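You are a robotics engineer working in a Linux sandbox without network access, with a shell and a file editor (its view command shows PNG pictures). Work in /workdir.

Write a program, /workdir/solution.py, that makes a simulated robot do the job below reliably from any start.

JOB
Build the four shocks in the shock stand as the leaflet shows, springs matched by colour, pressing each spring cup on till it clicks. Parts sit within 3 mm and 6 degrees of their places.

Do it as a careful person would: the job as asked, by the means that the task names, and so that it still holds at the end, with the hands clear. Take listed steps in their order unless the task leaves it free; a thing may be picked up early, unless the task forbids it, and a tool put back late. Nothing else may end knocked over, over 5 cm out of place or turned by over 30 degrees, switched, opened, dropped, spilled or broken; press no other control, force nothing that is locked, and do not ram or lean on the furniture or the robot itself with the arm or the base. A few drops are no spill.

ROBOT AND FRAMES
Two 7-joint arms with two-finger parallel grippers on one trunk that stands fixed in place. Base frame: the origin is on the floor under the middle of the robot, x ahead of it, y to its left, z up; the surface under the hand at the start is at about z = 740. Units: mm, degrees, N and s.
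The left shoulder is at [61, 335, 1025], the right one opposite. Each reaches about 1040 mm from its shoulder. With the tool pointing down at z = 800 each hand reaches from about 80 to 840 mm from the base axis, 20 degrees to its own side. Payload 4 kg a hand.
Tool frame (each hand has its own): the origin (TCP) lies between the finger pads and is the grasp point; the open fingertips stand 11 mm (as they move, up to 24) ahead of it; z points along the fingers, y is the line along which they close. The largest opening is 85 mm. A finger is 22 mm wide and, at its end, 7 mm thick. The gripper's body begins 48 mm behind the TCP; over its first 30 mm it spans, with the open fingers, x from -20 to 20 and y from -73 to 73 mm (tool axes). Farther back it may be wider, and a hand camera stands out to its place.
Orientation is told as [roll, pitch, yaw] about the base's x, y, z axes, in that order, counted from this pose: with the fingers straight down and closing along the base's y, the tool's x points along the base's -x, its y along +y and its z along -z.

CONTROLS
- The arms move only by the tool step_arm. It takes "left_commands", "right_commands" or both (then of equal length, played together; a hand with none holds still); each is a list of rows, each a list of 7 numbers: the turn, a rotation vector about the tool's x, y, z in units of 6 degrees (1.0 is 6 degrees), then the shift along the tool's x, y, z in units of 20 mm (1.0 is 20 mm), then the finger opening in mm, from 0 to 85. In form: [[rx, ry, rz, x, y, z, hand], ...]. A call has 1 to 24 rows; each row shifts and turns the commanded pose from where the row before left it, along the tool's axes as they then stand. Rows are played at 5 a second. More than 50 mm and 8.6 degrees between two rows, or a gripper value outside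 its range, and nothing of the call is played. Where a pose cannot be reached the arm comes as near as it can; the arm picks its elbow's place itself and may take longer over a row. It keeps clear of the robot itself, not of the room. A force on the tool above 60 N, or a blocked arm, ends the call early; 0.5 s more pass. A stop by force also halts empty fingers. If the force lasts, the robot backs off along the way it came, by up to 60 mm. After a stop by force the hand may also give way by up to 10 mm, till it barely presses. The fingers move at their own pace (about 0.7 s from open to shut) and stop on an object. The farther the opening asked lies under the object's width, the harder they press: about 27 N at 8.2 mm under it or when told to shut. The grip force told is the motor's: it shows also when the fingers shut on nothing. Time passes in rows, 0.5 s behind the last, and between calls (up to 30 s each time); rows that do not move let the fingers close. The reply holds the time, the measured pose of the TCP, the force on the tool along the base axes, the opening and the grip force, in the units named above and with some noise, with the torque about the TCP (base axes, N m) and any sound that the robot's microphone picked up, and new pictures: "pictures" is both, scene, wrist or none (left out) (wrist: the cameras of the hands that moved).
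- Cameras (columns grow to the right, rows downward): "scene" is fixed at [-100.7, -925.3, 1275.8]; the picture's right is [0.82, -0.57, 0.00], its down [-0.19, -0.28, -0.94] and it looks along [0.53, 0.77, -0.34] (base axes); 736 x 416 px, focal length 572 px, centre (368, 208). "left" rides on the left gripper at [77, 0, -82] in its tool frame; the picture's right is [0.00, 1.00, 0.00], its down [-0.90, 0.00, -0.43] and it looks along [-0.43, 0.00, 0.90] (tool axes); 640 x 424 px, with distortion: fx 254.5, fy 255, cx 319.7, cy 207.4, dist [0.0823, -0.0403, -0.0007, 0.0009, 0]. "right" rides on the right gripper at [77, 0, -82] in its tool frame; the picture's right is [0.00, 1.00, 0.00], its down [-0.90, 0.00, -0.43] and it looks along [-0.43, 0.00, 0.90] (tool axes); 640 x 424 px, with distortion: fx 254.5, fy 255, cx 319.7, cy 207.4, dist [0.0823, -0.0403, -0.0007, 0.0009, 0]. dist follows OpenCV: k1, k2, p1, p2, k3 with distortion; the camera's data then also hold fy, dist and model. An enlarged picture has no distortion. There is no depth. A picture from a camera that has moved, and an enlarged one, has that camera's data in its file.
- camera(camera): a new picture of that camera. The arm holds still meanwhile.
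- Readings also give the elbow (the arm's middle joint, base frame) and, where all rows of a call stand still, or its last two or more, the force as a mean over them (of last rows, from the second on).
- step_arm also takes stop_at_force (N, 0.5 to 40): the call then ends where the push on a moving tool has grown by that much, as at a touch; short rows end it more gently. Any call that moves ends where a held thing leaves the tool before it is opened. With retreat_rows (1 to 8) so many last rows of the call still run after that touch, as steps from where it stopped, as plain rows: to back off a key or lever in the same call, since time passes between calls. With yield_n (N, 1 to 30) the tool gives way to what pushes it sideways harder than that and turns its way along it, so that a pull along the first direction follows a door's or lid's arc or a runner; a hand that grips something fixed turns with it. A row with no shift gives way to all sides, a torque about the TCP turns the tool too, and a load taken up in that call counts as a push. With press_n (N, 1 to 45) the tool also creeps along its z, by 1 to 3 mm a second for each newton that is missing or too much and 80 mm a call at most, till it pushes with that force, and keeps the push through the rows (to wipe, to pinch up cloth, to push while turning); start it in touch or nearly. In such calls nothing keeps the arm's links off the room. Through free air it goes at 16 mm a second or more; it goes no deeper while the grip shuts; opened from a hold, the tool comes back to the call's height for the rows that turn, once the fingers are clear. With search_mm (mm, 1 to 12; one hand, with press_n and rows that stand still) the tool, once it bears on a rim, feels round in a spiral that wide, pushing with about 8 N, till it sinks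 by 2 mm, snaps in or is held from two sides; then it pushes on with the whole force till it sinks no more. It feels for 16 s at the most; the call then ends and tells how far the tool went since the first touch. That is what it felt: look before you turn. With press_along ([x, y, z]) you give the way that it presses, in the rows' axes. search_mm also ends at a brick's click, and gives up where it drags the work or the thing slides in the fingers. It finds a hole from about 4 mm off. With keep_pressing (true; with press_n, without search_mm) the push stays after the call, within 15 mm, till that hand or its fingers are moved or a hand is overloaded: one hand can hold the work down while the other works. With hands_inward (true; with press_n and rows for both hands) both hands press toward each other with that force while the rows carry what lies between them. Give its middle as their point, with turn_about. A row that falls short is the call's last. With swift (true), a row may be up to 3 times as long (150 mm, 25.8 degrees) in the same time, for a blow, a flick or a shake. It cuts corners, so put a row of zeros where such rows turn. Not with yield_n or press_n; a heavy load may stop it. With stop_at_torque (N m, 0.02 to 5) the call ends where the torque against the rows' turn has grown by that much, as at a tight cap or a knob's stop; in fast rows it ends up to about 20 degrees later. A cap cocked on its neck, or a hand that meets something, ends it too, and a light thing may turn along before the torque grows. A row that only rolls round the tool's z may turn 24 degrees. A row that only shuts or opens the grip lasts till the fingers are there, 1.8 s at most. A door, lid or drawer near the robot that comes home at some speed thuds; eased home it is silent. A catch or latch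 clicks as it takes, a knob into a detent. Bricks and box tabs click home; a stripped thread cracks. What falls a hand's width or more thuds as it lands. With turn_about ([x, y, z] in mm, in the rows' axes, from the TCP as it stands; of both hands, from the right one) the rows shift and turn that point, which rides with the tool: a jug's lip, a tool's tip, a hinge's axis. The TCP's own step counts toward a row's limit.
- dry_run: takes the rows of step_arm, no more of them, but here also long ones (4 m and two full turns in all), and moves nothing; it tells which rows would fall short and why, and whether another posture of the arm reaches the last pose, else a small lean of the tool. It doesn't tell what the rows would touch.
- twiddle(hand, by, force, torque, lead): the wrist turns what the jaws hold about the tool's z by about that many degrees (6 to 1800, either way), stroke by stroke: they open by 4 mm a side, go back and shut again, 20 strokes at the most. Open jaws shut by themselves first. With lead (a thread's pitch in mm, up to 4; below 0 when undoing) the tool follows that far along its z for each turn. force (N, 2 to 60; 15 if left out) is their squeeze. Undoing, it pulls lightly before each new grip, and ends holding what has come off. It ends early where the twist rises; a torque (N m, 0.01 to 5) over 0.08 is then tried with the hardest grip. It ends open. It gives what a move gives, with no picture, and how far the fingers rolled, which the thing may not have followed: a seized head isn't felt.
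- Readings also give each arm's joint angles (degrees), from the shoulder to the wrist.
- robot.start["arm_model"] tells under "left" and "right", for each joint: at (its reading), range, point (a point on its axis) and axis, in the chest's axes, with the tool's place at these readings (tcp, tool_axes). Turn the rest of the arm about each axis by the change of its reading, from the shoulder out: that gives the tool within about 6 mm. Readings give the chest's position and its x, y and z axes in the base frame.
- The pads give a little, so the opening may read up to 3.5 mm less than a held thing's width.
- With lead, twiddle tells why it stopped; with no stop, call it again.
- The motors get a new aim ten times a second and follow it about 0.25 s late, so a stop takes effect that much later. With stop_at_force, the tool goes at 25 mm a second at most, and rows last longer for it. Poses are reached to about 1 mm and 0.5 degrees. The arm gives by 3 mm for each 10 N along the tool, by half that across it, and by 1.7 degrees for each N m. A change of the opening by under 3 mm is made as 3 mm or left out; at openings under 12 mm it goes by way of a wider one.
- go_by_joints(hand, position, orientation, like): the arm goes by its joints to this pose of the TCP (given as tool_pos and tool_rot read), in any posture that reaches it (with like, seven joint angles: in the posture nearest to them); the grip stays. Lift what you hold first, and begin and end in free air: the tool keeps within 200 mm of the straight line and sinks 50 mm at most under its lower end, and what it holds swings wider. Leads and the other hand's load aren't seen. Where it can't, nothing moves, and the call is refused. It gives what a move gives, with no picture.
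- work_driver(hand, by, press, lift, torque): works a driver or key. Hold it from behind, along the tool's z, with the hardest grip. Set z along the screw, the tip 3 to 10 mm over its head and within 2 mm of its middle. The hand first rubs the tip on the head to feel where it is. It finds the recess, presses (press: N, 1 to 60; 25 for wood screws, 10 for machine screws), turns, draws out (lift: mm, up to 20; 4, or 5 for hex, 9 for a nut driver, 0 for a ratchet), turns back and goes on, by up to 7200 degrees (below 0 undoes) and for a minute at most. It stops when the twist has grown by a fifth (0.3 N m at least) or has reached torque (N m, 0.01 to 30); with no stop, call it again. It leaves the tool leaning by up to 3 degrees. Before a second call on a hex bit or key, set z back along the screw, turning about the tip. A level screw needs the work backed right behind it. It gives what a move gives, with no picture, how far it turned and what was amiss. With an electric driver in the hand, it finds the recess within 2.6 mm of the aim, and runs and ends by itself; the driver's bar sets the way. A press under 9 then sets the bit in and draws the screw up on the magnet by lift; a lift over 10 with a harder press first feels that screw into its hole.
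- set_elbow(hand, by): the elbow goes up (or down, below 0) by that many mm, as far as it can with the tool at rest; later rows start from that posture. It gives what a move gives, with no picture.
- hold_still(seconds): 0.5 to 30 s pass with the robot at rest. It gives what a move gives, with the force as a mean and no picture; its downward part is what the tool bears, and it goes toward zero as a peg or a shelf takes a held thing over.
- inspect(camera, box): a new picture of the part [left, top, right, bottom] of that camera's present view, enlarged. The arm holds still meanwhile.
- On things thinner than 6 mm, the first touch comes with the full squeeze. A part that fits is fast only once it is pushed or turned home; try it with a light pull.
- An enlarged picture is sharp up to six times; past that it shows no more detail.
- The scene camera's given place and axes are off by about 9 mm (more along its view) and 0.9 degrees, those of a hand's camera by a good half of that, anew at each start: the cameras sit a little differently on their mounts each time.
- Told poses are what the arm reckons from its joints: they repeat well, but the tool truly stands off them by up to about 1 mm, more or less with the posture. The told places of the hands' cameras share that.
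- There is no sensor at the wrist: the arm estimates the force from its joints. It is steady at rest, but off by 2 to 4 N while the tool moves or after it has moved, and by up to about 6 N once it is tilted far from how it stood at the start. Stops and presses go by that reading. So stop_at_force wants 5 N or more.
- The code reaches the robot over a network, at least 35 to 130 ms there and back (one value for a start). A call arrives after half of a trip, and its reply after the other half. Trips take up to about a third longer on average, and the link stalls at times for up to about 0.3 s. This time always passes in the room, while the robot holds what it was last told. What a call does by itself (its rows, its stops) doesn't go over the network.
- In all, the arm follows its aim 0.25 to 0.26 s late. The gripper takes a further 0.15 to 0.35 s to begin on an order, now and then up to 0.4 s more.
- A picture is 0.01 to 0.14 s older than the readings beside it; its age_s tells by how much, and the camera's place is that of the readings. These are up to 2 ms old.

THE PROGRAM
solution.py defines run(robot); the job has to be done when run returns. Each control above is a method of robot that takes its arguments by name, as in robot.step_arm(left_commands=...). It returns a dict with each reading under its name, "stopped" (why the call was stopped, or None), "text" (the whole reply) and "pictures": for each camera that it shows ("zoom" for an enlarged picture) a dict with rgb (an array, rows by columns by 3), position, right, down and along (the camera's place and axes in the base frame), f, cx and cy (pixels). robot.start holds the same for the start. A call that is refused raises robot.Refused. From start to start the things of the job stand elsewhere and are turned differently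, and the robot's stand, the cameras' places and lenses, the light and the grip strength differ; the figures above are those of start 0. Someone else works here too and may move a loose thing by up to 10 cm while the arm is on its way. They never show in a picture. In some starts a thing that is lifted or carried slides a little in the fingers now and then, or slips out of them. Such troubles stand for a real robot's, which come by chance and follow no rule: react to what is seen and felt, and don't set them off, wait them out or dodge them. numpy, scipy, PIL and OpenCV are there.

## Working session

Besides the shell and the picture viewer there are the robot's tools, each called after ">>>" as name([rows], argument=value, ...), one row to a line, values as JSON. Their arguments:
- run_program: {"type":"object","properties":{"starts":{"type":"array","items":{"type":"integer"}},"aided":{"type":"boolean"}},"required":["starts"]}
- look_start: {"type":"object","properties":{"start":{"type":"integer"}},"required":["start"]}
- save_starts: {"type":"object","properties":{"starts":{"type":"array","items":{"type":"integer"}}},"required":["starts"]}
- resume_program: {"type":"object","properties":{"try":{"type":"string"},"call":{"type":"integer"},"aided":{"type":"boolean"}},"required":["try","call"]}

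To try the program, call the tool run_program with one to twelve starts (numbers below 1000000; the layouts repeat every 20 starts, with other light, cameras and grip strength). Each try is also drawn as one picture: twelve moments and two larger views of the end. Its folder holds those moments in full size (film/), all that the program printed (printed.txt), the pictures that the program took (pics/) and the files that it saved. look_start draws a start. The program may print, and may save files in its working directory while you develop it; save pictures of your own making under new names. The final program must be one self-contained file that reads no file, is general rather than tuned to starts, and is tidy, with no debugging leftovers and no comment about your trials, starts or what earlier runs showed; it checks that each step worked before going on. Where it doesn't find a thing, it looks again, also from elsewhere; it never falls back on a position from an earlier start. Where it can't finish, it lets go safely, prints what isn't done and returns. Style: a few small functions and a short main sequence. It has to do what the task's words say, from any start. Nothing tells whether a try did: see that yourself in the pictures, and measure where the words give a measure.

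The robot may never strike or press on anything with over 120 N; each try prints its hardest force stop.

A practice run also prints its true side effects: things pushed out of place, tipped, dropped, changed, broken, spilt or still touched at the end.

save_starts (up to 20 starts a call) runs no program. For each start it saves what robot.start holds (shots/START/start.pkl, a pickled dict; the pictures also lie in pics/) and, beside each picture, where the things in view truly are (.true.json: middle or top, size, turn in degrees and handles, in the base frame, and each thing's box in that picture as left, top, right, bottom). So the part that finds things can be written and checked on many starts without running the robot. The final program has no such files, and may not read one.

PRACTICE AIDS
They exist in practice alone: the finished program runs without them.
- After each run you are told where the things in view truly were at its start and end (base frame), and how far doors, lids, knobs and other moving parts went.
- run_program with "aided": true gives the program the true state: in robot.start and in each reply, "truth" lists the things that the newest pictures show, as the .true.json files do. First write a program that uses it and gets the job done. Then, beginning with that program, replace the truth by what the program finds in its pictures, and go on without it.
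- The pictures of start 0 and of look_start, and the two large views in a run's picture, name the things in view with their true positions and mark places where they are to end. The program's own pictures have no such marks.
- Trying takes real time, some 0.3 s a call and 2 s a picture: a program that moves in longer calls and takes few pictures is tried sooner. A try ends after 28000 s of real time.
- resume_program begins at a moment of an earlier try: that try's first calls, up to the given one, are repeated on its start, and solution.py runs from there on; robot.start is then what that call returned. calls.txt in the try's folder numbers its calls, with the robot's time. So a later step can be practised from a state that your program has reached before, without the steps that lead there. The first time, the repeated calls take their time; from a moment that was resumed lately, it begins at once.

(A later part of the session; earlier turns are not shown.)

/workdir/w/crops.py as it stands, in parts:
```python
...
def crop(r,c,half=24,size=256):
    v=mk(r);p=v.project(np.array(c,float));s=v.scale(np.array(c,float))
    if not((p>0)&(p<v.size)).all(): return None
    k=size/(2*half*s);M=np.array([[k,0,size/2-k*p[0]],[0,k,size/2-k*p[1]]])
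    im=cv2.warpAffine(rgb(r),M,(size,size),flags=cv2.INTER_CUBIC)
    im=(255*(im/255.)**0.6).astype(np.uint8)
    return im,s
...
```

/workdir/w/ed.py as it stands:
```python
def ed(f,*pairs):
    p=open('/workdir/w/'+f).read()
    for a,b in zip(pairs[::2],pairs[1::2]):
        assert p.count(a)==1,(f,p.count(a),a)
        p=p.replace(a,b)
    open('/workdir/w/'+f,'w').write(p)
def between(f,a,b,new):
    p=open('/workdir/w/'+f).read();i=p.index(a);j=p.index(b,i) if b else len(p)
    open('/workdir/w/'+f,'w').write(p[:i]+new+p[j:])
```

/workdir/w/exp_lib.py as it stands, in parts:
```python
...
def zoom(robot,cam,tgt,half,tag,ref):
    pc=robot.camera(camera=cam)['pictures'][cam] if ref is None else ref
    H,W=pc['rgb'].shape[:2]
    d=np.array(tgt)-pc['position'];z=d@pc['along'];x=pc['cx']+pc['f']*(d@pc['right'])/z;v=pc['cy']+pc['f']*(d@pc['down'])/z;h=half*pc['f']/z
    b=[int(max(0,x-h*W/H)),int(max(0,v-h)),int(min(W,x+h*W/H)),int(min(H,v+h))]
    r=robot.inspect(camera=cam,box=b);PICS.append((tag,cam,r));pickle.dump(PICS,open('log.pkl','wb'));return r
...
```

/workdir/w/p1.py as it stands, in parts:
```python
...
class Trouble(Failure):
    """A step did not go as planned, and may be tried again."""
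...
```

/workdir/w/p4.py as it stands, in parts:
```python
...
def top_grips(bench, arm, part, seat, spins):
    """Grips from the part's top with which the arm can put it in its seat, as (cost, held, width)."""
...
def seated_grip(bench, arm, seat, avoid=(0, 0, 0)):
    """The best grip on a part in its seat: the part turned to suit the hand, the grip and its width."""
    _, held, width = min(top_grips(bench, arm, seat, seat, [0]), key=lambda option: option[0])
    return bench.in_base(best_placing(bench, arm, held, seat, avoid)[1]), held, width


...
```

>>> run_program(starts=[274,275,276,277], aided=true)

```text
start 274: the program ran to its end; ended at 633 s after 354 calls; force stops 0; side effects: none; picture: runs/032_start274/film.png
truly, at the start (base frame, mm): shock stand middle [579.0, -65.0, 757.0], turned -38.0 degrees; short shock absorber middle [556.0, 248.0, 764.0], turned 74.0 degrees; long shock absorber middle [552.0, 202.0, 764.0], turned 74.0 degrees; long shock absorber middle [539.0, 157.0, 764.0], turned 74.0 degrees; short shock absorber middle [518.0, 116.0, 764.0], turned 74.0 degrees; long coil spring middle [603.0, -220.0, 782.0], turned 146.0 degrees; short coil spring middle [585.0, -271.0, 773.0], turned -2.0 degrees; short coil spring middle [577.0, -319.0, 773.0], turned -142.0 degrees; long coil spring middle [607.0, -394.0, 782.0], turned 115.0 degrees; spring cup middle [540.0, -239.0, 752.0], turned -96.0 degrees; spring cup middle [508.0, -279.0, 752.0], turned 169.0 degrees; spring cup middle [531.0, -331.0, 752.0], turned -96.0 degrees; spring cup middle [527.0, -376.0, 752.0], turned -96.0 degrees; notched board middle [546.0, 179.0, 752.0], turned -106.0 degrees; peg board middle [563.0, -311.0, 751.0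], turned -96.0 degrees; leaflet middle [829.0, -35.0, 873.0], turned -101.0 degrees
truly, at the end (base frame, mm): shock stand middle [579.0, -65.0, 757.0], turned -38.0 degrees; short shock absorber middle [528.0, -25.0, 806.0], turned -37.0 degrees; long shock absorber middle [596.0, -79.0, 815.0], turned -37.0 degrees; long shock absorber middle [631.0, -106.0, 815.0], turned -38.0 degrees; short shock absorber middle [562.0, -52.0, 806.0], turned -38.0 degrees; long coil spring middle [603.0, -220.0, 782.0], turned 146.0 degrees; short coil spring middle [585.0, -271.0, 773.0], turned -2.0 degrees; short coil spring middle [577.0, -319.0, 773.0], turned -142.0 degrees; long coil spring middle [607.0, -394.0, 782.0], turned 115.0 degrees; spring cup middle [540.0, -239.0, 752.0], turned -96.0 degrees; spring cup middle [508.0, -279.0, 752.0], turned 169.0 degrees; spring cup middle [531.0, -331.0, 752.0], turned -96.0 degrees; spring cup middle [527.0, -376.0, 752.0], turned -96.0 degrees; peg board middle [563.0, -311.0, 751.0], turned -96.0 degrees; sensor plug middle [684.0, 435.0, 746.0], turned 90.0 degrees; notched board middle [546.0, 178.0, 752.0], turned -106.0 degrees
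133 Trying again: the part left the fingers.
211 EYE v27 score 0.82 askew 38.6 true 36
225 EYE v28 score 0.79 askew -3.3 true -3
239 EYE v29 score 0.76 askew 0.3 true 1
375 EYE v43 score 0.76 askew -31.5 true -31
389 EYE v44 score 0.74 askew -0.2 true -0
473 EYE v54 score 0.78 askew 11.7 true 13
485 EYE v55 score 0.80 askew 0.7 true 1
520 Trying again: the part left the fingers.
616 EYE v70 score 0.86 askew -7.9 true -8
628 EYE v71 score 0.80 askew -1.1 true -0
629 Not done, as test ends. Still to be put in: blue spring, blue spring, orange spring, orange spring, dark cup, dark cup, dark cup, dark cup.

start 275: the program ran to its end; ended at 545 s after 324 calls; force stops 0; side effects: none; picture: runs/032_start275/film.png
truly, at the start (base frame, mm): shock stand middle [537.0, 133.0, 757.0], turned -82.0 degrees; short shock absorber middle [505.0, 460.0, 764.0], turned 84.0 degrees; long shock absorber middle [509.0, 413.0, 764.0], turned 84.0 degrees; long shock absorber middle [505.0, 367.0, 764.0], turned 84.0 degrees; short shock absorber middle [491.0, 323.0, 764.0], turned 84.0 degrees; long coil spring middle [660.0, -29.0, 752.0], turned 169.0 degrees; short coil spring middle [562.0, -125.0, 773.0], turned -95.0 degrees; short coil spring middle [558.0, -170.0, 773.0], turned -95.0 degrees; long coil spring middle [554.0, -216.0, 782.0], turned -95.0 degrees; spring cup middle [391.0, -47.0, 746.0], turned 96.0 degrees; spring cup middle [521.0, -110.0, 752.0], turned 92.0 degrees; spring cup middle [473.0, -148.0, 752.0], turned 127.0 degrees; spring cup middle [494.0, -211.0, 752.0], turned -95.0 degrees; notched board middle [508.0, 390.0, 752.0], turned -96.0 degrees; peg board middle [530.0, -145.0, 751.0], turned -95.0 degrees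; leaflet middle [760.0, 207.0, 873.0], turned -86.0 degrees
truly, at the end (base frame, mm): shock stand middle [537.0, 133.0, 757.0], turned -82.0 degrees; short shock absorber middle [534.0, 156.0, 806.0], turned 99.0 degrees; long shock absorber middle [539.0, 111.0, 815.0], turned 97.0 degrees; long shock absorber middle [546.0, 68.0, 815.0], turned -83.0 degrees; short shock absorber middle [528.0, 198.0, 806.0], turned 99.0 degrees; long coil spring middle [660.0, -29.0, 752.0], turned 169.0 degrees; short coil spring middle [562.0, -125.0, 773.0], turned -95.0 degrees; short coil spring middle [558.0, -170.0, 773.0], turned -95.0 degrees; long coil spring middle [554.0, -216.0, 782.0], turned -95.0 degrees; spring cup middle [391.0, -47.0, 746.0], turned 96.0 degrees; spring cup middle [521.0, -110.0, 752.0], turned 92.0 degrees; spring cup middle [473.0, -148.0, 752.0], turned 127.0 degrees; spring cup middle [494.0, -211.0, 752.0], turned -95.0 degrees; notched board middle [508.0, 391.0, 752.0], turned -96.0 degrees; peg board middle [530.0, -145.0, 751.0], turned -95.0 degrees; sensor plug middle [634.0, 635.0, 746.0], turned 90.0 degrees
182 EYE v24 score 0.83 askew 7.5 true 8
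195 EYE v25 score 0.83 askew 0.9 true 1
284 EYE v35 score 0.71 askew 82.6 true 80
299 EYE v36 score 0.82 askew 34.3 true 35
314 EYE v37 score 0.84 askew 1.1 true 1
405 EYE v47 score 0.86 askew -23.1 true -27
417 EYE v48 score 0.85 askew -4.5 true -5
430 EYE v49 score 0.85 askew 0.1 true -1
513 EYE v59 score 0.75 askew 84.3 true 88
527 EYE v60 score 0.83 askew 49.8 true 44
540 EYE v61 score 0.86 askew -0.0 true -1
541 Not done, as test ends. Still to be put in: blue spring, blue spring, orange spring, orange spring, dark cup, dark cup, dark cup, dark cup.

start 276: the program ran to its end; ended at 513 s after 303 calls; force stops 0; side effects: none; picture: runs/032_start276/film.png
truly, at the start (base frame, mm): shock stand middle [510.0, 78.0, 757.0], turned -18.0 degrees; short shock absorber middle [502.0, 405.0, 764.0], turned 116.0 degrees; long shock absorber middle [530.0, 368.0, 764.0], turned 116.0 degrees; long shock absorber middle [550.0, 326.0, 764.0], turned 116.0 degrees; short shock absorber middle [561.0, 281.0, 764.0], turned 116.0 degrees; long coil spring middle [624.0, -92.0, 752.0], turned 91.0 degrees; short coil spring middle [550.0, -147.0, 773.0], turned -90.0 degrees; short coil spring middle [550.0, -193.0, 773.0], turned -90.0 degrees; long coil spring middle [550.0, -239.0, 782.0], turned -90.0 degrees; spring cup middle [534.0, -80.0, 752.0], turned -13.0 degrees; spring cup middle [459.0, -114.0, 752.0], turned 74.0 degrees; spring cup middle [492.0, -167.0, 752.0], turned -75.0 degrees; spring cup middle [490.0, -239.0, 752.0], turned -90.0 degrees; peg board middle [520.0, -170.0, 751.0], turned -90.0 degrees; notched board middle [541.0, 347.0, 752.0], turned -64.0 degrees; leaflet middle [770.0, 110.0, 873.0], turned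 -92.0 degrees
truly, at the end (base frame, mm): shock stand middle [510.0, 78.0, 757.0], turned -18.0 degrees; short shock absorber middle [448.0, 100.0, 806.0], turned -17.0 degrees; long shock absorber middle [531.0, 72.0, 815.0], turned -17.0 degrees; long shock absorber middle [573.0, 57.0, 815.0], turned 161.0 degrees; short shock absorber middle [489.0, 86.0, 806.0], turned -18.0 degrees; long coil spring middle [624.0, -92.0, 752.0], turned 91.0 degrees; short coil spring middle [550.0, -147.0, 773.0], turned -90.0 degrees; short coil spring middle [550.0, -193.0, 773.0], turned -90.0 degrees; long coil spring middle [550.0, -239.0, 782.0], turned -90.0 degrees; spring cup middle [534.0, -80.0, 752.0], turned -13.0 degrees; spring cup middle [459.0, -114.0, 752.0], turned 74.0 degrees; spring cup middle [492.0, -167.0, 752.0], turned -75.0 degrees; spring cup middle [490.0, -239.0, 752.0], turned -90.0 degrees; notched board middle [541.0, 347.0, 752.0], turned -64.0 degrees; peg board middle [520.0, -170.0, 751.0], turned -90.0 degrees; sensor plug middle [634.0, 585.0, 746.0], turned 90.0 degrees
174 EYE v24 score 0.82 askew 0.6 true 2
261 EYE v34 score 0.84 askew 56.0 true 51
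275 EYE v35 score 0.80 askew 4.5 true 5
288 EYE v36 score 0.77 askew 0.9 true 0
374 EYE v46 score 0.86 askew 9.6 true 12
386 EYE v47 score 0.81 askew 0.8 true 2
482 EYE v57 score 0.74 askew -69.8 true -67
496 EYE v58 score 0.85 askew -21.4 true -21
508 EYE v59 score 0.84 askew -0.6 true -0
509 Not done, as test ends. Still to be put in: blue spring, blue spring, orange spring, orange spring, dark cup, dark cup, dark cup, dark cup.

start 277: the program ran to its end; ended at 567 s after 334 calls; force stops 0; side effects: none; picture: runs/032_start277/film.png
truly, at the start (base frame, mm): shock stand middle [458.0, 95.0, 757.0], turned -103.0 degrees; short shock absorber middle [399.0, 412.0, 764.0], turned 77.0 degrees; long shock absorber middle [397.0, 365.0, 764.0], turned 77.0 degrees; long shock absorber middle [387.0, 321.0, 764.0], turned 77.0 degrees; short shock absorber middle [368.0, 278.0, 764.0], turned 77.0 degrees; long coil spring middle [481.0, -72.0, 782.0], turned -175.0 degrees; short coil spring middle [468.0, -139.0, 773.0], turned -109.0 degrees; short coil spring middle [453.0, -182.0, 773.0], turned -109.0 degrees; long coil spring middle [436.0, -293.0, 752.0], turned -19.0 degrees; spring cup middle [427.0, -75.0, 752.0], turned -109.0 degrees; spring cup middle [412.0, -119.0, 752.0], turned -109.0 degrees; spring cup middle [414.0, -166.0, 752.0], turned 116.0 degrees; spring cup middle [381.0, -206.0, 752.0], turned -109.0 degrees; leaflet middle [670.0, 131.0, 873.0], turned -84.0 degrees; notched board middle [393.0, 343.0, 752.0], turned -103.0 degrees; peg board middle [432.0, -150.0, 751.0], turned -109.0 degrees
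truly, at the end (base frame, mm): shock stand middle [458.0, 95.0, 757.0], turned -103.0 degrees; short shock absorber middle [473.0, 159.0, 806.0], turned 76.0 degrees; long shock absorber middle [453.0, 73.0, 815.0], turned -103.0 degrees; long shock absorber middle [442.0, 30.0, 815.0], turned 76.0 degrees; short shock absorber middle [462.0, 117.0, 806.0], turned 77.0 degrees; long coil spring middle [481.0, -72.0, 782.0], turned -175.0 degrees; short coil spring middle [468.0, -139.0, 773.0], turned -109.0 degrees; short coil spring middle [453.0, -182.0, 773.0], turned -109.0 degrees; long coil spring middle [436.0, -293.0, 752.0], turned -19.0 degrees; spring cup middle [427.0, -75.0, 752.0], turned -109.0 degrees; spring cup middle [412.0, -119.0, 752.0], turned -109.0 degrees; spring cup middle [414.0, -166.0, 752.0], turned 116.0 degrees; spring cup middle [381.0, -206.0, 752.0], turned -109.0 degrees; notched board middle [393.0, 342.0, 752.0], turned -102.0 degrees; sensor plug middle [535.0, 585.0, 746.0], turned 90.0 degrees; sensor plug middle [535.0, 627.0, 746.0], turned 90.0 degrees
169 EYE v24 score 0.82 askew -38.7 true -36
183 EYE v25 score 0.79 askew 2.9 true 3
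196 EYE v26 score 0.78 askew 0.0 true -1
325 EYE v40 score 0.76 askew 0.1 true 0
410 EYE v50 score 0.82 askew 53.6 true 49
423 EYE v51 score 0.80 askew 4.0 true 4
435 EYE v52 score 0.81 askew 0.9 true 0
522 EYE v62 score 0.75 askew -84.0 true -82
536 EYE v63 score 0.85 askew -40.3 true -38
549 EYE v64 score 0.86 askew 4.0 true 3
561 EYE v65 score 0.86 askew -0.6 true -1
562 Not done, as test ends. Still to be put in: blue spring, blue spring, orange spring, orange spring, dark cup, dark cup, dark cup, dark cup.
```

```bash
cd /workdir/w; python3 - <<'E'
from ed import ed
ed('p4.py','''    _, held, width = min(top_grips(bench, arm, seat, seat, [0]), key=lambda option: option[0])
    return bench.in_base''','''    grips = list(top_grips(bench, arm, seat, seat, [0]))
    if not grips:
        raise Trouble("the seat is out of reach")
    _, held, width = min(grips, key=lambda option: option[0])
    return bench.in_base''')
E
cat p1.py p2.py p3.py p4.py > ../solution.py; cp ../solution.py clean_033.py; cd ..; awk 'length>120' solution.py; python3 -m pyflakes solution.py 2>&1 | head; python3 -c "import solution"; grep -nE "truth|open\(|pickle|imwrite|debug" solution.py; wc -l solution.py; diff w/clean_030.py solution.py | grep '^>' | cut -c1-125
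```

```text
python3.13: No module named pyflakes
1204 solution.py
>           ("cup", "dark"): 13, ("stand", "both"): 34, ("eye", "dark"): 5}
> SWIVEL = np.array([1, 1, 1, 0, 0, 90])
> ATTEMPTS = 20               # for each part
>         share = 0.55 if self.kind == other.kind == "shock" else 1   # the thin rods of two shocks may lie closer
>         mine, its = (np.linspace(thing.at(6), thing.at(share * thing.length - 6), 12) for thing in (self, other))
>     if kind == "eye":
>         return [("dark", ((0, 4.3), (n, 4.3)), 0)]
>         edges += [("dark", "bore", rings(((0, 7),))), ("dark", "boss", rings(((0, 8.7),)))]
>     if thing.kind == "eye" and abs(facing - 90) > 12:
>         edges += [("dark", "boss", rings(((thing.length * (facing < 90), 2.4),)))]
>     drop = {"crease": 4 * abs(drop), "bore": 2 * drop, "boss": -2 * drop}.get(sort, drop)
> def fit_eye(shock, view, others):
>     """The eye at the top of a shock. Its axis runs through the hole; it is expected along the shock's x."""
>     eye, neck = replace(shock, kind="eye", colour="dark"), replace(shock, pos=shock.at(-10))
>     starts = [eye.posed(shock.at(shock.length - 4.5), eye.spun(spin).rot @ turn(Y * 90)) for spin in range(0, 180, 30)]
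>     found = [fit(start, [view], [*others, neck], SWIVEL, reach=1.5) for start in starts]
>     return found[0] if found[0].score > likeliest(found).score - 0.08 else likeliest(found)
> 
> 
>     """Loose parts of this sort, with two near views of them. Where grips have failed, others are sought first."""
>     def is_sure(part):
>         failures = sum(np.linalg.norm(place - part.middle) < 40 for place, _ in bench.blocked)
>         return part.score > FOUND + 0.1 * min(failures, 2) * (len(unsearched) > 9)
>         if hints := [part for part in bench.loose if part.sort == sort]:
>             centre = np.r_[likeliest(hints).middle[:2], TABLE + 15]
>             near = [part for part in found if part.sort == sort and np.linalg.norm((part.middle - centre)[:2]) < 50]
>             if parts := list(filter(is_sure, near)):
>                 return parts, views
>             bench.loose = [part for part in bench.loose if part not in near]
>             cost += 40 * abs(rot[2, 1]) + arm.stretch(pos, rot) / 100 + 20 * failures ** 2 - 20 * part.score
> def best_pick(bench, parts, views, seat):
>     """The arm, the part that is easiest to take (a spring may count from either end), the grip and its width."""
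>     ends = parts + [at_rest(part.nudged(np.r_[0, 0, 0, 180 * part.rot[:, 1]], part.middle))
>                     for part in parts if part.kind == "spring"]
>         raise Trouble(f"a {seat.kind} is out of reach")
>     return min(sorted(options, key=lambda option: option[0])[:40 * len(parts)], key=with_clutter)[1:]
> def seated_grip(bench, arm, seat, avoid=(0, 0, 0)):
>     """The best grip on a part in its seat: the part turned to suit the hand, the grip and its width."""
>     grips = list(top_grips(bench, arm, seat, seat, [0]))
>     if not grips:
>         raise Trouble("the seat is out of reach")
>     _, held, width = min(grips, key=lambda option: option[0])
>     return bench.in_base(best_placing(bench, arm, held, seat, avoid)[1]), held, width
> 
> 
> def pinch(arm, poses, width):
>     """Goes down to the first pose, shuts the fingers, passes through the other poses and lets go."""
>     pos, rot = poses[0]
>     if arm.feel_to(pos, rot)[0] < 4:
>         arm.play(poses, stop_at_force=15.0)
> def centre_spring(bench, arm, seat):
>     """Squeezes a cup and the top of its spring into line, from a new side, as the cup may be caught on the coil."""
>     cup, held, width = seated_grip(bench, arm, seat, avoid=arm.rot[:, 1])
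>     pos, rot = hand_pose(cup, held)
>     pinch(arm, [(pos - 6 * UP, rot)], width)
> 
> 
> def square_eye(bench, arm, seat):
>     """Turns a shock in its socket till its eye faces across the row, as in the leaflet."""
>     shock, held, width = seated_grip(bench, arm, seat)
>     for aside in (0, 0, 10, -10, 0, 0):
>         pos, rot = hand_pose(shock.spun(aside), held)
>         arm.travel(arm.above(pos, rot), rot)
>         view = arm.look(shock.cloud(), 12)
>         seen = fit(bench.in_base(seat.spun(90)), [view], bench.fixtures(), SEATED, shock.pos, reach=3)
>         eye = fit_eye(seen, view, bench.fixtures())
>         askew = (bearing(eye.axis) - bearing(bench.stand.rot[:, 0])) % 180 - 90
>         if eye.score > FOUND and abs(askew) < 2.5:
>             return
>         if eye.score > FOUND:
>             spins = np.linspace(0.5, -0.5, 9) * np.clip(askew, -45, 45)
>             pinch(arm, [hand_pose(shock.spun(spin), held) for spin in spins], width)
>     print(f"Not made sure: that the eye of a {seat.colour} shock faces across the row.")
> 
> 
>     """Whether the part is in its seat for good: a shock is first turned square, a cup pressed till it clicks."""
>     if seat.kind == "shock" and is_seated(bench, arm, seat):
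>         square_eye(bench, arm, seat)
>     for attempt in range(ATTEMPTS + 1):
>             if attempt < ATTEMPTS:
>                 put(bench, fetch(bench, seat), seat)
```

>>> run_program(starts=[278,279,280,281,282,283,284,285,286,287,288,290])

```text
start 278: the program ran to its end; ended at 1076 s after 565 calls; force stops 0; side effects: none; picture: runs/033_start278/film.png
truly, at the start (base frame, mm): shock stand middle [525.0, 16.0, 757.0], turned 149.0 degrees; short shock absorber middle [522.0, 311.0, 764.0], turned 86.0 degrees; long shock absorber middle [527.0, 264.0, 764.0], turned 86.0 degrees; long shock absorber middle [524.0, 219.0, 764.0], turned 86.0 degrees; short shock absorber middle [512.0, 173.0, 764.0], turned 86.0 degrees; long coil spring middle [556.0, -180.0, 782.0], turned 62.0 degrees; short coil spring middle [550.0, -247.0, 773.0], turned -90.0 degrees; short coil spring middle [572.0, -300.0, 773.0], turned 139.0 degrees; long coil spring middle [543.0, -425.0, 752.0], turned 180.0 degrees; spring cup middle [490.0, -201.0, 752.0], turned -90.0 degrees; spring cup middle [490.0, -247.0, 752.0], turned -90.0 degrees; spring cup middle [490.0, -293.0, 752.0], turned -90.0 degrees; spring cup middle [490.0, -339.0, 752.0], turned -90.0 degrees; peg board middle [520.0, -270.0, 751.0], turned -90.0 degrees; leaflet middle [773.0, 4.0, 873.0], turned -98.0 degrees; notched board middle [527.0, 241.0, 752.0], turned -94.0 degrees
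truly, at the end (base frame, mm): shock stand middle [525.0, 16.0, 757.0], turned 149.0 degrees; short shock absorber middle [582.0, -18.0, 806.0], turned -31.0 degrees; long shock absorber middle [507.0, 27.0, 815.0], turned -32.0 degrees; long shock absorber middle [469.0, 51.0, 815.0], turned -30.0 degrees; short shock absorber middle [544.0, 5.0, 806.0], turned -29.0 degrees; long coil spring middle [469.0, 52.0, 820.0], turned 121.0 degrees; short coil spring middle [582.0, -18.0, 811.0], turned -23.0 degrees; short coil spring middle [545.0, 5.0, 811.0], turned -139.0 degrees; long coil spring middle [507.0, 26.0, 820.0], turned 145.0 degrees; spring cup middle [582.0, -18.0, 842.0], turned -31.0 degrees; spring cup middle [544.0, 5.0, 842.0], turned -28.0 degrees; spring cup middle [507.0, 27.0, 860.0], turned -27.0 degrees; spring cup middle [469.0, 51.0, 860.0], turned -37.0 degrees; peg board middle [520.0, -270.0, 751.0], turned -90.0 degrees; notched board middle [527.0, 241.0, 752.0], turned -94.0 degrees; sensor plug middle [634.0, 485.0, 746.0], turned 90.0 degrees

start 279: the program ran to its end; ended at 1024 s after 539 calls; force stops 0; side effects: none; picture: runs/033_start279/film.png
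truly, at the start (base frame, mm): shock stand middle [456.0, 47.0, 757.0], turned -41.0 degrees; short shock absorber middle [458.0, 355.0, 764.0], turned 77.0 degrees; long shock absorber middle [456.0, 308.0, 764.0], turned 77.0 degrees; long shock absorber middle [445.0, 263.0, 764.0], turned 77.0 degrees; short shock absorber middle [426.0, 220.0, 764.0], turned 77.0 degrees; long coil spring middle [530.0, -81.0, 752.0], turned -14.0 degrees; short coil spring middle [500.0, -199.0, 773.0], turned -93.0 degrees; short coil spring middle [498.0, -245.0, 773.0], turned -93.0 degrees; long coil spring middle [519.0, -292.0, 782.0], turned 45.0 degrees; spring cup middle [442.0, -150.0, 752.0], turned -93.0 degrees; spring cup middle [440.0, -196.0, 752.0], turned -93.0 degrees; spring cup middle [438.0, -242.0, 752.0], turned -93.0 degrees; spring cup middle [436.0, -288.0, 752.0], turned -93.0 degrees; peg board middle [469.0, -221.0, 751.0], turned -93.0 degrees; notched board middle [451.0, 285.0, 752.0], turned -103.0 degrees; leaflet middle [719.0, 15.0, 873.0], turned -84.0 degrees
truly, at the end (base frame, mm): shock stand middle [456.0, 47.0, 757.0], turned -41.0 degrees; short shock absorber middle [406.0, 91.0, 806.0], turned -41.0 degrees; long shock absorber middle [473.0, 32.0, 815.0], turned -39.0 degrees; long shock absorber middle [505.0, 2.0, 815.0], turned -40.0 degrees; short shock absorber middle [440.0, 62.0, 806.0], turned -41.0 degrees; long coil spring middle [505.0, 2.0, 820.0], turned 65.0 degrees; short coil spring middle [407.0, 91.0, 811.0], turned -33.0 degrees; short coil spring middle [441.0, 62.0, 811.0], turned -69.0 degrees; long coil spring middle [473.0, 33.0, 820.0], turned 123.0 degrees; spring cup middle [440.0, 62.0, 842.0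], turned -40.0 degrees; spring cup middle [473.0, 32.0, 860.0], turned 4.0 degrees; spring cup middle [406.0, 91.0, 842.0], turned -34.0 degrees; spring cup middle [505.0, 2.0, 860.0], turned -58.0 degrees; notched board middle [451.0, 285.0, 752.0], turned -104.0 degrees; peg board middle [469.0, -220.0, 751.0], turned -93.0 degrees; sensor plug middle [584.0, 535.0, 746.0], turned 90.0 degrees

start 280: the program ran to its end; ended at 1097 s after 574 calls; force stops 0; side effects: none; picture: runs/033_start280/film.png
truly, at the start (base frame, mm): shock stand middle [528.0, -6.0, 757.0], turned -146.0 degrees; short shock absorber middle [543.0, 375.0, 764.0], turned 94.0 degrees; long shock absorber middle [555.0, 329.0, 764.0], turned 94.0 degrees; long shock absorber middle [558.0, 283.0, 764.0], turned 94.0 degrees; short shock absorber middle [552.0, 237.0, 764.0], turned 94.0 degrees; long coil spring middle [553.0, -121.0, 782.0], turned -78.0 degrees; short coil spring middle [567.0, -175.0, 773.0], turned -106.0 degrees; short coil spring middle [546.0, -233.0, 773.0], turned -88.0 degrees; long coil spring middle [547.0, -279.0, 782.0], turned -88.0 degrees; spring cup middle [483.0, -143.0, 752.0], turned -88.0 degrees; spring cup middle [485.0, -189.0, 752.0], turned -88.0 degrees; spring cup middle [459.0, -229.0, 752.0], turned -176.0 degrees; spring cup middle [487.0, -281.0, 752.0], turned -88.0 degrees; peg board middle [515.0, -211.0, 751.0], turned -88.0 degrees; notched board middle [558.0, 306.0, 752.0], turned -86.0 degrees; leaflet middle [769.0, 60.0, 873.0], turned -89.0 degrees
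truly, at the end (base frame, mm): shock stand middle [528.0, -6.0, 757.0], turned -146.0 degrees; short shock absorber middle [583.0, 32.0, 806.0], turned 34.0 degrees; long shock absorber middle [511.0, -18.0, 815.0], turned 35.0 degrees; long shock absorber middle [474.0, -42.0, 815.0], turned 34.0 degrees; short shock absorber middle [547.0, 7.0, 806.0], turned 36.0 degrees; long coil spring middle [511.0, -18.0, 820.0], turned -70.0 degrees; short coil spring middle [547.0, 7.0, 811.0], turned -109.0 degrees; short coil spring middle [583.0, 32.0, 811.0], turned -100.0 degrees; long coil spring middle [475.0, -42.0, 820.0], turned -63.0 degrees; spring cup middle [511.0, -18.0, 860.0], turned -76.0 degrees; spring cup middle [583.0, 32.0, 842.0], turned -80.0 degrees; spring cup middle [547.0, 7.0, 842.0], turned 117.0 degrees; spring cup middle [474.0, -42.0, 860.0], turned -91.0 degrees; notched board middle [558.0, 305.0, 752.0], turned -86.0 degrees; peg board middle [515.0, -211.0, 751.0], turned -88.0 degrees; sensor plug middle [634.0, 535.0, 746.0], turned 90.0 degrees
Trying again: the part left the fingers.
Trying again: the part left the fingers.

start 281: the program ran to its end; ended at 978 s after 542 calls; force stops 0; side effects: none; picture: runs/033_start281/film.png
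truly, at the start (base frame, mm): shock stand middle [501.0, 20.0, 757.0], turned 45.0 degrees; short shock absorber middle [532.0, 362.0, 764.0], turned 102.0 degrees; long shock absorber middle [551.0, 319.0, 764.0], turned 102.0 degrees; long shock absorber middle [560.0, 274.0, 764.0], turned 102.0 degrees; short shock absorber middle [561.0, 227.0, 764.0], turned 102.0 degrees; long coil spring middle [550.0, -151.0, 782.0], turned -90.0 degrees; short coil spring middle [550.0, -197.0, 773.0], turned -90.0 degrees; short coil spring middle [550.0, -243.0, 773.0], turned -90.0 degrees; long coil spring middle [570.0, -359.0, 752.0], turned -1.0 degrees; spring cup middle [468.0, -128.0, 752.0], turned -139.0 degrees; spring cup middle [490.0, -197.0, 752.0], turned -90.0 degrees; spring cup middle [490.0, -243.0, 752.0], turned -90.0 degrees; spring cup middle [490.0, -289.0, 752.0], turned -90.0 degrees; peg board middle [520.0, -220.0, 751.0], turned -90.0 degrees; notched board middle [556.0, 297.0, 752.0], turned -78.0 degrees; leaflet middle [779.0, 54.0, 873.0], turned -89.0 degrees
truly, at the end (base frame, mm): shock stand middle [501.0, 20.0, 757.0], turned 45.0 degrees; short shock absorber middle [486.0, 4.0, 806.0], turned 45.0 degrees; long shock absorber middle [548.0, 67.0, 815.0], turned 45.0 degrees; long shock absorber middle [517.0, 35.0, 815.0], turned 45.0 degrees; short shock absorber middle [455.0, -26.0, 806.0], turned 45.0 degrees; long coil spring middle [548.0, 67.0, 820.0], turned -76.0 degrees; short coil spring middle [487.0, 4.0, 811.0], turned -94.0 degrees; short coil spring middle [455.0, -26.0, 811.0], turned -80.0 degrees; long coil spring middle [517.0, 35.0, 820.0], turned -63.0 degrees; spring cup middle [517.0, 35.0,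 860.0], turned -78.0 degrees; spring cup middle [548.0, 67.0, 860.0], turned -33.0 degrees; spring cup middle [455.0, -26.0, 842.0], turned -79.0 degrees; spring cup middle [486.0, 4.0, 842.0], turned -99.0 degrees; notched board middle [556.0, 296.0, 752.0], turned -78.0 degrees; peg board middle [520.0, -220.0, 751.0], turned -90.0 degrees; sensor plug middle [635.0, 535.0, 746.0], turned 90.0 degrees

start 282: the program ran to its end; ended at 1021 s after 542 calls; force stops 0; side effects: none; picture: runs/033_start282/film.png
truly, at the start (base frame, mm): shock stand middle [493.0, 53.0, 757.0], turned -101.0 degrees; short shock absorber middle [522.0, 406.0, 764.0], turned 80.0 degrees; long shock absorber middle [523.0, 359.0, 764.0], turned 80.0 degrees; long shock absorber middle [515.0, 313.0, 764.0], turned 80.0 degrees; short shock absorber middle [498.0, 270.0, 764.0], turned 80.0 degrees; long coil spring middle [571.0, -103.0, 782.0], turned 70.0 degrees; short coil spring middle [550.0, -147.0, 773.0], turned -90.0 degrees; short coil spring middle [550.0, -193.0, 773.0], turned -90.0 degrees; long coil spring middle [550.0, -239.0, 782.0], turned -90.0 degrees; spring cup middle [490.0, -101.0, 752.0], turned -90.0 degrees; spring cup middle [490.0, -147.0, 752.0], turned -90.0 degrees; spring cup middle [490.0, -193.0, 752.0], turned -90.0 degrees; spring cup middle [490.0, -239.0, 752.0], turned -90.0 degrees; leaflet middle [778.0, 112.0, 873.0], turned -82.0 degrees; notched board middle [520.0, 336.0, 752.0], turned -100.0 degrees; peg board middle [520.0, -170.0, 751.0], turned -90.0 degrees
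truly, at the end (base frame, mm): shock stand middle [493.0, 53.0, 757.0], turned -101.0 degrees; short shock absorber middle [507.0, 118.0, 806.0], turned -102.0 degrees; long shock absorber middle [489.0, 32.0, 815.0], turned -101.0 degrees; long shock absorber middle [480.0, -12.0, 815.0], turned -101.0 degrees; short shock absorber middle [497.0, 75.0, 806.0], turned -101.0 degrees; long coil spring middle [481.0, -12.0, 820.0], turned 83.0 degrees; short coil spring middle [496.0, 75.0, 811.0], turned -70.0 degrees; short coil spring middle [507.0, 117.0, 811.0], turned -85.0 degrees; long coil spring middle [489.0, 32.0, 820.0], turned -66.0 degrees; spring cup middle [507.0, 118.0, 842.0], turned -70.0 degrees; spring cup middle [497.0, 75.0, 842.0], turned -149.0 degrees; spring cup middle [480.0, -12.0, 860.0], turned -46.0 degrees; spring cup middle [489.0, 32.0, 860.0], turned -97.0 degrees; notched board middle [520.0, 336.0, 752.0], turned -100.0 degrees; peg board middle [520.0, -170.0, 751.0], turned -90.0 degrees; sensor plug middle [634.0, 585.0, 746.0], turned 90.0 degrees

start 283: the program ran to its end; ended at 1046 s after 564 calls; force stops 0; side effects: none; picture: runs/033_start283/film.png
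truly, at the start (base frame, mm): shock stand middle [534.0, -8.0, 757.0], turned -58.0 degrees; short shock absorber middle [547.0, 322.0, 764.0], turned 87.0 degrees; long shock absorber middle [554.0, 276.0, 764.0], turned 87.0 degrees; long shock absorber middle [552.0, 230.0, 764.0], turned 87.0 degrees; short shock absorber middle [541.0, 184.0, 764.0], turned 87.0 degrees; long coil spring middle [565.0, -199.0, 782.0], turned -100.0 degrees; short coil spring middle [557.0, -244.0, 773.0], turned -100.0 degrees; short coil spring middle [549.0, -290.0, 773.0], turned -100.0 degrees; long coil spring middle [614.0, -346.0, 752.0], turned 83.0 degrees; spring cup middle [479.0, -167.0, 752.0], turned 23.0 degrees; spring cup middle [498.0, -234.0, 752.0], turned -100.0 degrees; spring cup middle [490.0, -280.0, 752.0], turned -100.0 degrees; spring cup middle [482.0, -325.0, 752.0], turned -100.0 degrees; leaflet middle [768.0, 29.0, 873.0], turned -90.0 degrees; notched board middle [554.0, 253.0, 752.0], turned -93.0 degrees; peg board middle [524.0, -262.0, 751.0], turned -100.0 degrees
truly, at the end (base frame, mm): shock stand middle [534.0, -8.0, 757.0], turned -58.0 degrees; short shock absorber middle [499.0, 48.0, 806.0], turned -59.0 degrees; long shock absorber middle [546.0, -27.0, 815.0], turned -59.0 degrees; long shock absorber middle [569.0, -64.0, 815.0], turned -58.0 degrees; short shock absorber middle [522.0, 11.0, 806.0], turned -59.0 degrees; long coil spring middle [569.0, -63.0, 820.0], turned -48.0 degrees; short coil spring middle [523.0, 11.0, 811.0], turned -67.0 degrees; short coil spring middle [499.0, 48.0, 811.0], turned -64.0 degrees; long coil spring middle [545.0, -27.0, 820.0], turned 180.0 degrees; spring cup middle [499.0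, 48.0, 842.0], turned 96.0 degrees; spring cup middle [522.0, 11.0, 842.0], turned -49.0 degrees; spring cup middle [546.0, -27.0, 860.0], turned -60.0 degrees; spring cup middle [569.0, -64.0, 860.0], turned -68.0 degrees; peg board middle [524.0, -262.0, 751.0], turned -100.0 degrees; notched board middle [554.0, 253.0, 752.0], turned -93.0 degrees; sensor plug middle [634.0, 485.0, 746.0], turned 90.0 degrees

start 284: the program ran to its end; ended at 935 s after 531 calls; force stops 0; side effects: none; picture: runs/033_start284/film.png
truly, at the start (base frame, mm): shock stand middle [457.0, 59.0, 757.0], turned 133.0 degrees; short shock absorber middle [453.0, 359.0, 764.0], turned 92.0 degrees; long shock absorber middle [464.0, 314.0, 764.0], turned 92.0 degrees; long shock absorber middle [466.0, 268.0, 764.0], turned 92.0 degrees; short shock absorber middle [458.0, 222.0, 764.0], turned 92.0 degrees; long coil spring middle [506.0, -153.0, 782.0], turned -96.0 degrees; short coil spring middle [501.0, -199.0, 773.0], turned -96.0 degrees; short coil spring middle [527.0, -252.0, 773.0], turned -96.0 degrees; long coil spring middle [514.0, -294.0, 782.0], turned -25.0 degrees; spring cup middle [410.0, -132.0, 750.0], turned -145.0 degrees; spring cup middle [462.0, -167.0, 752.0], turned 121.0 degrees; spring cup middle [412.0, -232.0, 752.0], turned 143.0 degrees; spring cup middle [432.0, -284.0, 752.0], turned -96.0 degrees; leaflet middle [698.0, 73.0, 873.0], turned -92.0 degrees; notched board middle [466.0, 291.0, 752.0], turned -88.0 degrees; peg board middle [469.0, -218.0, 751.0], turned -96.0 degrees
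truly, at the end (base frame, mm): shock stand middle [457.0, 59.0, 757.0], turned 133.0 degrees; short shock absorber middle [502.0, 11.0, 806.0], turned -47.0 degrees; long shock absorber middle [441.0, 75.0, 815.0], turned -47.0 degrees; long shock absorber middle [411.0, 107.0, 815.0], turned -45.0 degrees; short shock absorber middle [472.0, 43.0, 806.0], turned -46.0 degrees; long coil spring middle [411.0, 107.0, 820.0], turned -43.0 degrees; short coil spring middle [473.0, 43.0, 811.0], turned -59.0 degrees; short coil spring middle [503.0, 11.0, 811.0], turned -58.0 degrees; long coil spring middle [440.0, 75.0, 820.0], turned 38.0 degrees; spring cup middle [411.0, 107.0, 860.0], turned 141.0 degrees; spring cup middle [502.0, 11.0, 842.0], turned 140.0 degrees; spring cup middle [441.0, 75.0, 860.0], turned -134.0 degrees; spring cup middle [472.0, 43.0, 842.0], turned -53.0 degrees; notched board middle [466.0, 291.0, 752.0], turned -88.0 degrees; peg board middle [469.0, -218.0, 751.0], turned -96.0 degrees; sensor plug middle [584.0, 535.0, 746.0], turned 90.0 degrees

start 285: the program ran to its end; ended at 1117 s after 602 calls; force stops 0; side effects: none; picture: runs/033_start285/film.png
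truly, at the start (base frame, mm): shock stand middle [552.0, -85.0, 757.0], turned 22.0 degrees; short shock absorber middle [526.0, 318.0, 764.0], turned 97.0 degrees; long shock absorber middle [540.0, 273.0, 764.0], turned 97.0 degrees; long shock absorber middle [546.0, 228.0, 764.0], turned 97.0 degrees; short shock absorber middle [543.0, 181.0, 764.0], turned 97.0 degrees; long coil spring middle [550.0, -201.0, 782.0], turned -90.0 degrees; short coil spring middle [550.0, -247.0, 773.0], turned -90.0 degrees; short coil spring middle [550.0, -293.0, 773.0], turned -90.0 degrees; long coil spring middle [550.0, -339.0, 782.0], turned -90.0 degrees; spring cup middle [506.0, -184.0, 752.0], turned -99.0 degrees; spring cup middle [490.0, -247.0, 752.0], turned -90.0 degrees; spring cup middle [490.0, -293.0, 752.0], turned -90.0 degrees; spring cup middle [490.0, -339.0, 752.0], turned -90.0 degrees; peg board middle [520.0, -270.0, 751.0], turned -90.0 degrees; notched board middle [544.0, 250.0, 752.0], turned -83.0 degrees; leaflet middle [783.0, -11.0, 873.0], turned -94.0 degrees
truly, at the end (base frame, mm): shock stand middle [552.0, -85.0, 757.0], turned 22.0 degrees; short shock absorber middle [532.0, -93.0, 806.0], turned 22.0 degrees; long shock absorber middle [572.0, -77.0, 815.0], turned 22.0 degrees; long shock absorber middle [614.0, -61.0, 815.0], turned 23.0 degrees; short shock absorber middle [491.0, -109.0, 806.0], turned 23.0 degrees; long coil spring middle [614.0, -61.0, 820.0], turned -82.0 degrees; short coil spring middle [532.0, -93.0, 811.0], turned -110.0 degrees; short coil spring middle [491.0, -110.0, 811.0], turned -110.0 degrees; long coil spring middle [572.0, -77.0, 820.0], turned -67.0 degrees; spring cup middle [532.0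, -93.0, 842.0], turned -92.0 degrees; spring cup middle [491.0, -109.0, 842.0], turned -96.0 degrees; spring cup middle [572.0, -77.0, 860.0], turned -94.0 degrees; spring cup middle [614.0, -61.0, 860.0], turned -92.0 degrees; peg board middle [521.0, -270.0, 751.0], turned -90.0 degrees; notched board middle [544.0, 250.0, 752.0], turned -83.0 degrees; sensor plug middle [635.0, 485.0, 746.0], turned 90.0 degrees
Not made sure: that the eye of a blue shock faces across the row.
Trying again: the fingers met something beside the cup.

start 286: the program ran to its end; ended at 1169 s after 605 calls; force stops 0; side effects: none; picture: runs/033_start286/film.png
truly, at the start (base frame, mm): shock stand middle [553.0, 129.0, 757.0], turned 105.0 degrees; short shock absorber middle [483.0, 453.0, 764.0], turned 87.0 degrees; long shock absorber middle [490.0, 407.0, 764.0], turned 87.0 degrees; long shock absorber middle [487.0, 361.0, 764.0], turned 87.0 degrees; short shock absorber middle [475.0, 315.0, 764.0], turned 87.0 degrees; long coil spring middle [506.0, -48.0, 782.0], turned 10.0 degrees; short coil spring middle [550.0, -97.0, 773.0], turned -90.0 degrees; short coil spring middle [576.0, -143.0, 773.0], turned 38.0 degrees; long coil spring middle [619.0, -195.0, 752.0], turned 88.0 degrees; spring cup middle [457.0, -16.0, 749.0], turned -5.0 degrees; spring cup middle [490.0, -97.0, 752.0], turned -90.0 degrees; spring cup middle [490.0, -143.0, 752.0], turned -90.0 degrees; spring cup middle [490.0, -189.0, 752.0], turned -90.0 degrees; peg board middle [520.0, -120.0, 751.0], turned -90.0 degrees; notched board middle [489.0, 384.0, 752.0], turned -93.0 degrees; leaflet middle [783.0, 167.0, 873.0], turned -79.0 degrees
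truly, at the end (base frame, mm): shock stand middle [553.0, 129.0, 757.0], turned 105.0 degrees; short shock absorber middle [570.0, 66.0, 806.0], turned -77.0 degrees; long shock absorber middle [546.0, 150.0, 815.0], turned 104.0 degrees; long shock absorber middle [535.0, 192.0, 815.0], turned 104.0 degrees; short shock absorber middle [559.0, 108.0, 806.0], turned 105.0 degrees; long coil spring middle [535.0, 193.0, 820.0], turned 38.0 degrees; short coil spring middle [559.0, 108.0, 811.0], turned -102.0 degrees; short coil spring middle [571.0, 67.0, 811.0], turned 40.0 degrees; long coil spring middle [546.0, 150.0, 820.0], turned -148.0 degrees; spring cup middle [535.0, 192.0, 860.0], turned -8.0 degrees; spring cup middle [559.0, 108.0, 842.0], turned -23.0 degrees; spring cup middle [570.0, 66.0, 842.0], turned -70.0 degrees; spring cup middle [546.0, 150.0, 860.0], turned -70.0 degrees; notched board middle [490.0, 383.0, 752.0], turned -93.0 degrees; sensor plug middle [634.0, 635.0, 746.0], turned 90.0 degrees; peg board middle [518.0, -120.0, 751.0], turned -90.0 degrees
Trying again: the part left the fingers.
Trying again: the part left the fingers.

start 287: the program ran to its end; ended at 948 s after 534 calls; force stops 0; side effects: none; picture: runs/033_start287/film.png
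truly, at the start (base frame, mm): shock stand middle [458.0, -45.0, 757.0], turned 66.0 degrees; short shock absorber middle [388.0, 306.0, 764.0], turned 87.0 degrees; long shock absorber middle [394.0, 259.0, 764.0], turned 87.0 degrees; long shock absorber middle [392.0, 213.0, 764.0], turned 87.0 degrees; short shock absorber middle [380.0, 168.0, 764.0], turned 87.0 degrees; long coil spring middle [501.0, -139.0, 752.0], turned -26.0 degrees; short coil spring middle [454.0, -246.0, 773.0], turned -93.0 degrees; short coil spring middle [451.0, -292.0, 773.0], turned -93.0 degrees; long coil spring middle [449.0, -338.0, 782.0], turned -93.0 degrees; spring cup middle [397.0, -197.0, 752.0], turned -93.0 degrees; spring cup middle [373.0, -236.0, 752.0], turned -93.0 degrees; spring cup middle [391.0, -288.0, 752.0], turned -93.0 degrees; spring cup middle [389.0, -334.0, 752.0], turned -93.0 degrees; leaflet middle [682.0, 25.0, 873.0], turned -98.0 degrees; peg board middle [423.0, -267.0, 751.0], turned -93.0 degrees; notched board middle [394.0, 236.0, 752.0], turned -93.0 degrees
truly, at the end (base frame, mm): shock stand middle [458.0, -45.0, 757.0], turned 66.0 degrees; short shock absorber middle [432.0, -105.0, 806.0], turned -115.0 degrees; long shock absorber middle [467.0, -25.0, 815.0], turned 66.0 degrees; long shock absorber middle [485.0, 16.0, 815.0], turned 66.0 degrees; short shock absorber middle [450.0, -65.0, 806.0], turned -114.0 degrees; long coil spring middle [485.0, 16.0, 820.0], turned -9.0 degrees; short coil spring middle [449.0, -65.0, 811.0], turned -70.0 degrees; short coil spring middle [432.0, -105.0, 811.0], turned -93.0 degrees; long coil spring middle [467.0, -24.0, 820.0], turned -55.0 degrees; spring cup middle [450.0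, -65.0, 842.0], turned -65.0 degrees; spring cup middle [467.0, -25.0, 860.0], turned -41.0 degrees; spring cup middle [432.0, -105.0, 842.0], turned -86.0 degrees; spring cup middle [485.0, 16.0, 860.0], turned -94.0 degrees; sensor plug middle [534.0, 485.0, 746.0], turned 90.0 degrees; peg board middle [423.0, -267.0, 751.0], turned -93.0 degrees; sensor plug middle [534.0, 527.0, 746.0], turned 90.0 degrees

start 288: the program ran to its end; ended at 966 s after 533 calls; force stops 0; side effects: none; picture: runs/033_start288/film.png
truly, at the start (base frame, mm): shock stand middle [456.0, -30.0, 757.0], turned 36.0 degrees; short shock absorber middle [441.0, 250.0, 764.0], turned 104.0 degrees; long shock absorber middle [461.0, 208.0, 764.0], turned 104.0 degrees; long shock absorber middle [472.0, 163.0, 764.0], turned 104.0 degrees; short shock absorber middle [474.0, 116.0, 764.0], turned 104.0 degrees; long coil spring middle [576.0, -241.0, 752.0], turned 87.0 degrees; short coil spring middle [500.0, -297.0, 773.0], turned -90.0 degrees; short coil spring middle [500.0, -343.0, 773.0], turned -90.0 degrees; long coil spring middle [500.0, -389.0, 782.0], turned -90.0 degrees; spring cup middle [410.0, -240.0, 752.0], turned 83.0 degrees; spring cup middle [440.0, -297.0, 752.0], turned -90.0 degrees; spring cup middle [412.0, -341.0, 752.0], turned -55.0 degrees; spring cup middle [440.0, -389.0, 752.0], turned -90.0 degrees; peg board middle [470.0, -320.0, 751.0], turned -90.0 degrees; leaflet middle [717.0, -65.0, 873.0], turned -88.0 degrees; notched board middle [467.0, 185.0, 752.0], turned -76.0 degrees
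truly, at the end (base frame, mm): shock stand middle [456.0, -30.0, 757.0], turned 36.0 degrees; short shock absorber middle [438.0, -43.0, 806.0], turned 35.0 degrees; long shock absorber middle [473.0, -17.0, 815.0], turned 36.0 degrees; long shock absorber middle [509.0, 9.0, 815.0], turned 39.0 degrees; short shock absorber middle [403.0, -68.0, 806.0], turned 36.0 degrees; long coil spring middle [472.0, -18.0, 820.0], turned 52.0 degrees; short coil spring middle [403.0, -69.0, 811.0], turned -77.0 degrees; short coil spring middle [439.0, -43.0, 811.0], turned -88.0 degrees; long coil spring middle [510.0, 9.0, 820.0], turned -47.0 degrees; spring cup middle [438.0, -43.0, 842.0], turned 120.0 degrees; spring cup middle [509.0, 9.0, 860.0], turned -16.0 degrees; spring cup middle [473.0, -17.0, 860.0], turned -41.0 degrees; spring cup middle [403.0, -68.0, 842.0], turned -98.0 degrees; peg board middle [470.0, -320.0, 751.0], turned -90.0 degrees; sensor plug middle [584.0, 435.0, 746.0], turned 90.0 degrees; sensor plug middle [584.0, 477.0, 746.0], turned 90.0 degrees

start 290: the program ran to its end; ended at 994 s after 544 calls; force stops 0; side effects: none; picture: runs/033_start290/film.png
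truly, at the start (base frame, mm): shock stand middle [528.0, -12.0, 757.0], turned 53.0 degrees; short shock absorber middle [491.0, 312.0, 764.0], turned 108.0 degrees; long shock absorber middle [514.0, 271.0, 764.0], turned 108.0 degrees; long shock absorber middle [528.0, 228.0, 764.0], turned 108.0 degrees; short shock absorber middle [534.0, 181.0, 764.0], turned 108.0 degrees; long coil spring middle [618.0, -204.0, 752.0], turned 91.0 degrees; short coil spring middle [550.0, -247.0, 773.0], turned -90.0 degrees; short coil spring middle [550.0, -293.0, 773.0], turned -90.0 degrees; long coil spring middle [540.0, -409.0, 752.0], turned -4.0 degrees; spring cup middle [449.0, -211.0, 749.0], turned -93.0 degrees; spring cup middle [490.0, -247.0, 752.0], turned -90.0 degrees; spring cup middle [490.0, -293.0, 752.0], turned -90.0 degrees; spring cup middle [490.0, -339.0, 752.0], turned -90.0 degrees; peg board middle [520.0, -270.0, 751.0], turned -90.0 degrees; notched board middle [522.0, 250.0, 752.0], turned -72.0 degrees; leaflet middle [756.0, -28.0, 873.0], turned -85.0 degrees
truly, at the end (base frame, mm): shock stand middle [528.0, -12.0, 757.0], turned 53.0 degrees; short shock absorber middle [489.0, -65.0, 806.0], turned 53.0 degrees; long shock absorber middle [542.0, 5.0, 815.0], turned 54.0 degrees; long shock absorber middle [567.0, 41.0, 815.0], turned 55.0 degrees; short shock absorber middle [516.0, -30.0, 806.0], turned 55.0 degrees; long coil spring middle [568.0, 41.0, 820.0], turned -142.0 degrees; short coil spring middle [516.0, -30.0, 811.0], turned -61.0 degrees; short coil spring middle [490.0, -65.0, 811.0], turned -75.0 degrees; long coil spring middle [542.0, 4.0, 820.0], turned -24.0 degrees; spring cup middle [567.0, 41.0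, 860.0], turned -35.0 degrees; spring cup middle [516.0, -30.0, 842.0], turned -20.0 degrees; spring cup middle [489.0, -65.0, 842.0], turned -79.0 degrees; spring cup middle [542.0, 5.0, 860.0], turned -95.0 degrees; peg board middle [520.0, -270.0, 751.0], turned -90.0 degrees; notched board middle [522.0, 249.0, 752.0], turned -72.0 degrees; sensor plug middle [634.0, 485.0, 746.0], turned 90.0 degrees
```

```bash
cd /workdir; python3 - <<'E'
from PIL import Image, ImageDraw
import glob,re
ds=sorted(glob.glob('runs/033_*'))
o=Image.new('RGB',(4*330,3*330))
for i,d in enumerate(ds):
    f=sorted(glob.glob(d+'/film/*.png'))[-1];im=Image.open(f).convert('RGB');w,h=im.size
    c=im.crop((int(w*.27),int(h*.25),int(w*.27)+int(h*.62),int(h*.87))).resize((330,330),Image.LANCZOS)
    ImageDraw.Draw(c).text((5,5),d[-3:],fill=(255,0,0));o.paste(c,((i%4)*330,(i//4)*330))
o.save('w/a.png')
fs=sorted(glob.glob('runs/033_start285/pics/*zoom.png'),key=lambda f:int(re.search(r'(\d+)_zoom',f).group(1)))
sel=fs[22:46]
o=Image.new('RGB',(6*240,4*159))
for i,f in enumerate(sel):
    c=Image.open(f).convert('RGB').resize((240,159));ImageDraw.Draw(c).text((5,5),f.split('/')[-1],fill=(255,0,0));o.paste(c,((i%6)*240,(i//6)*159))
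o.save('w/b.png')
E
```

```text
(no output)
```

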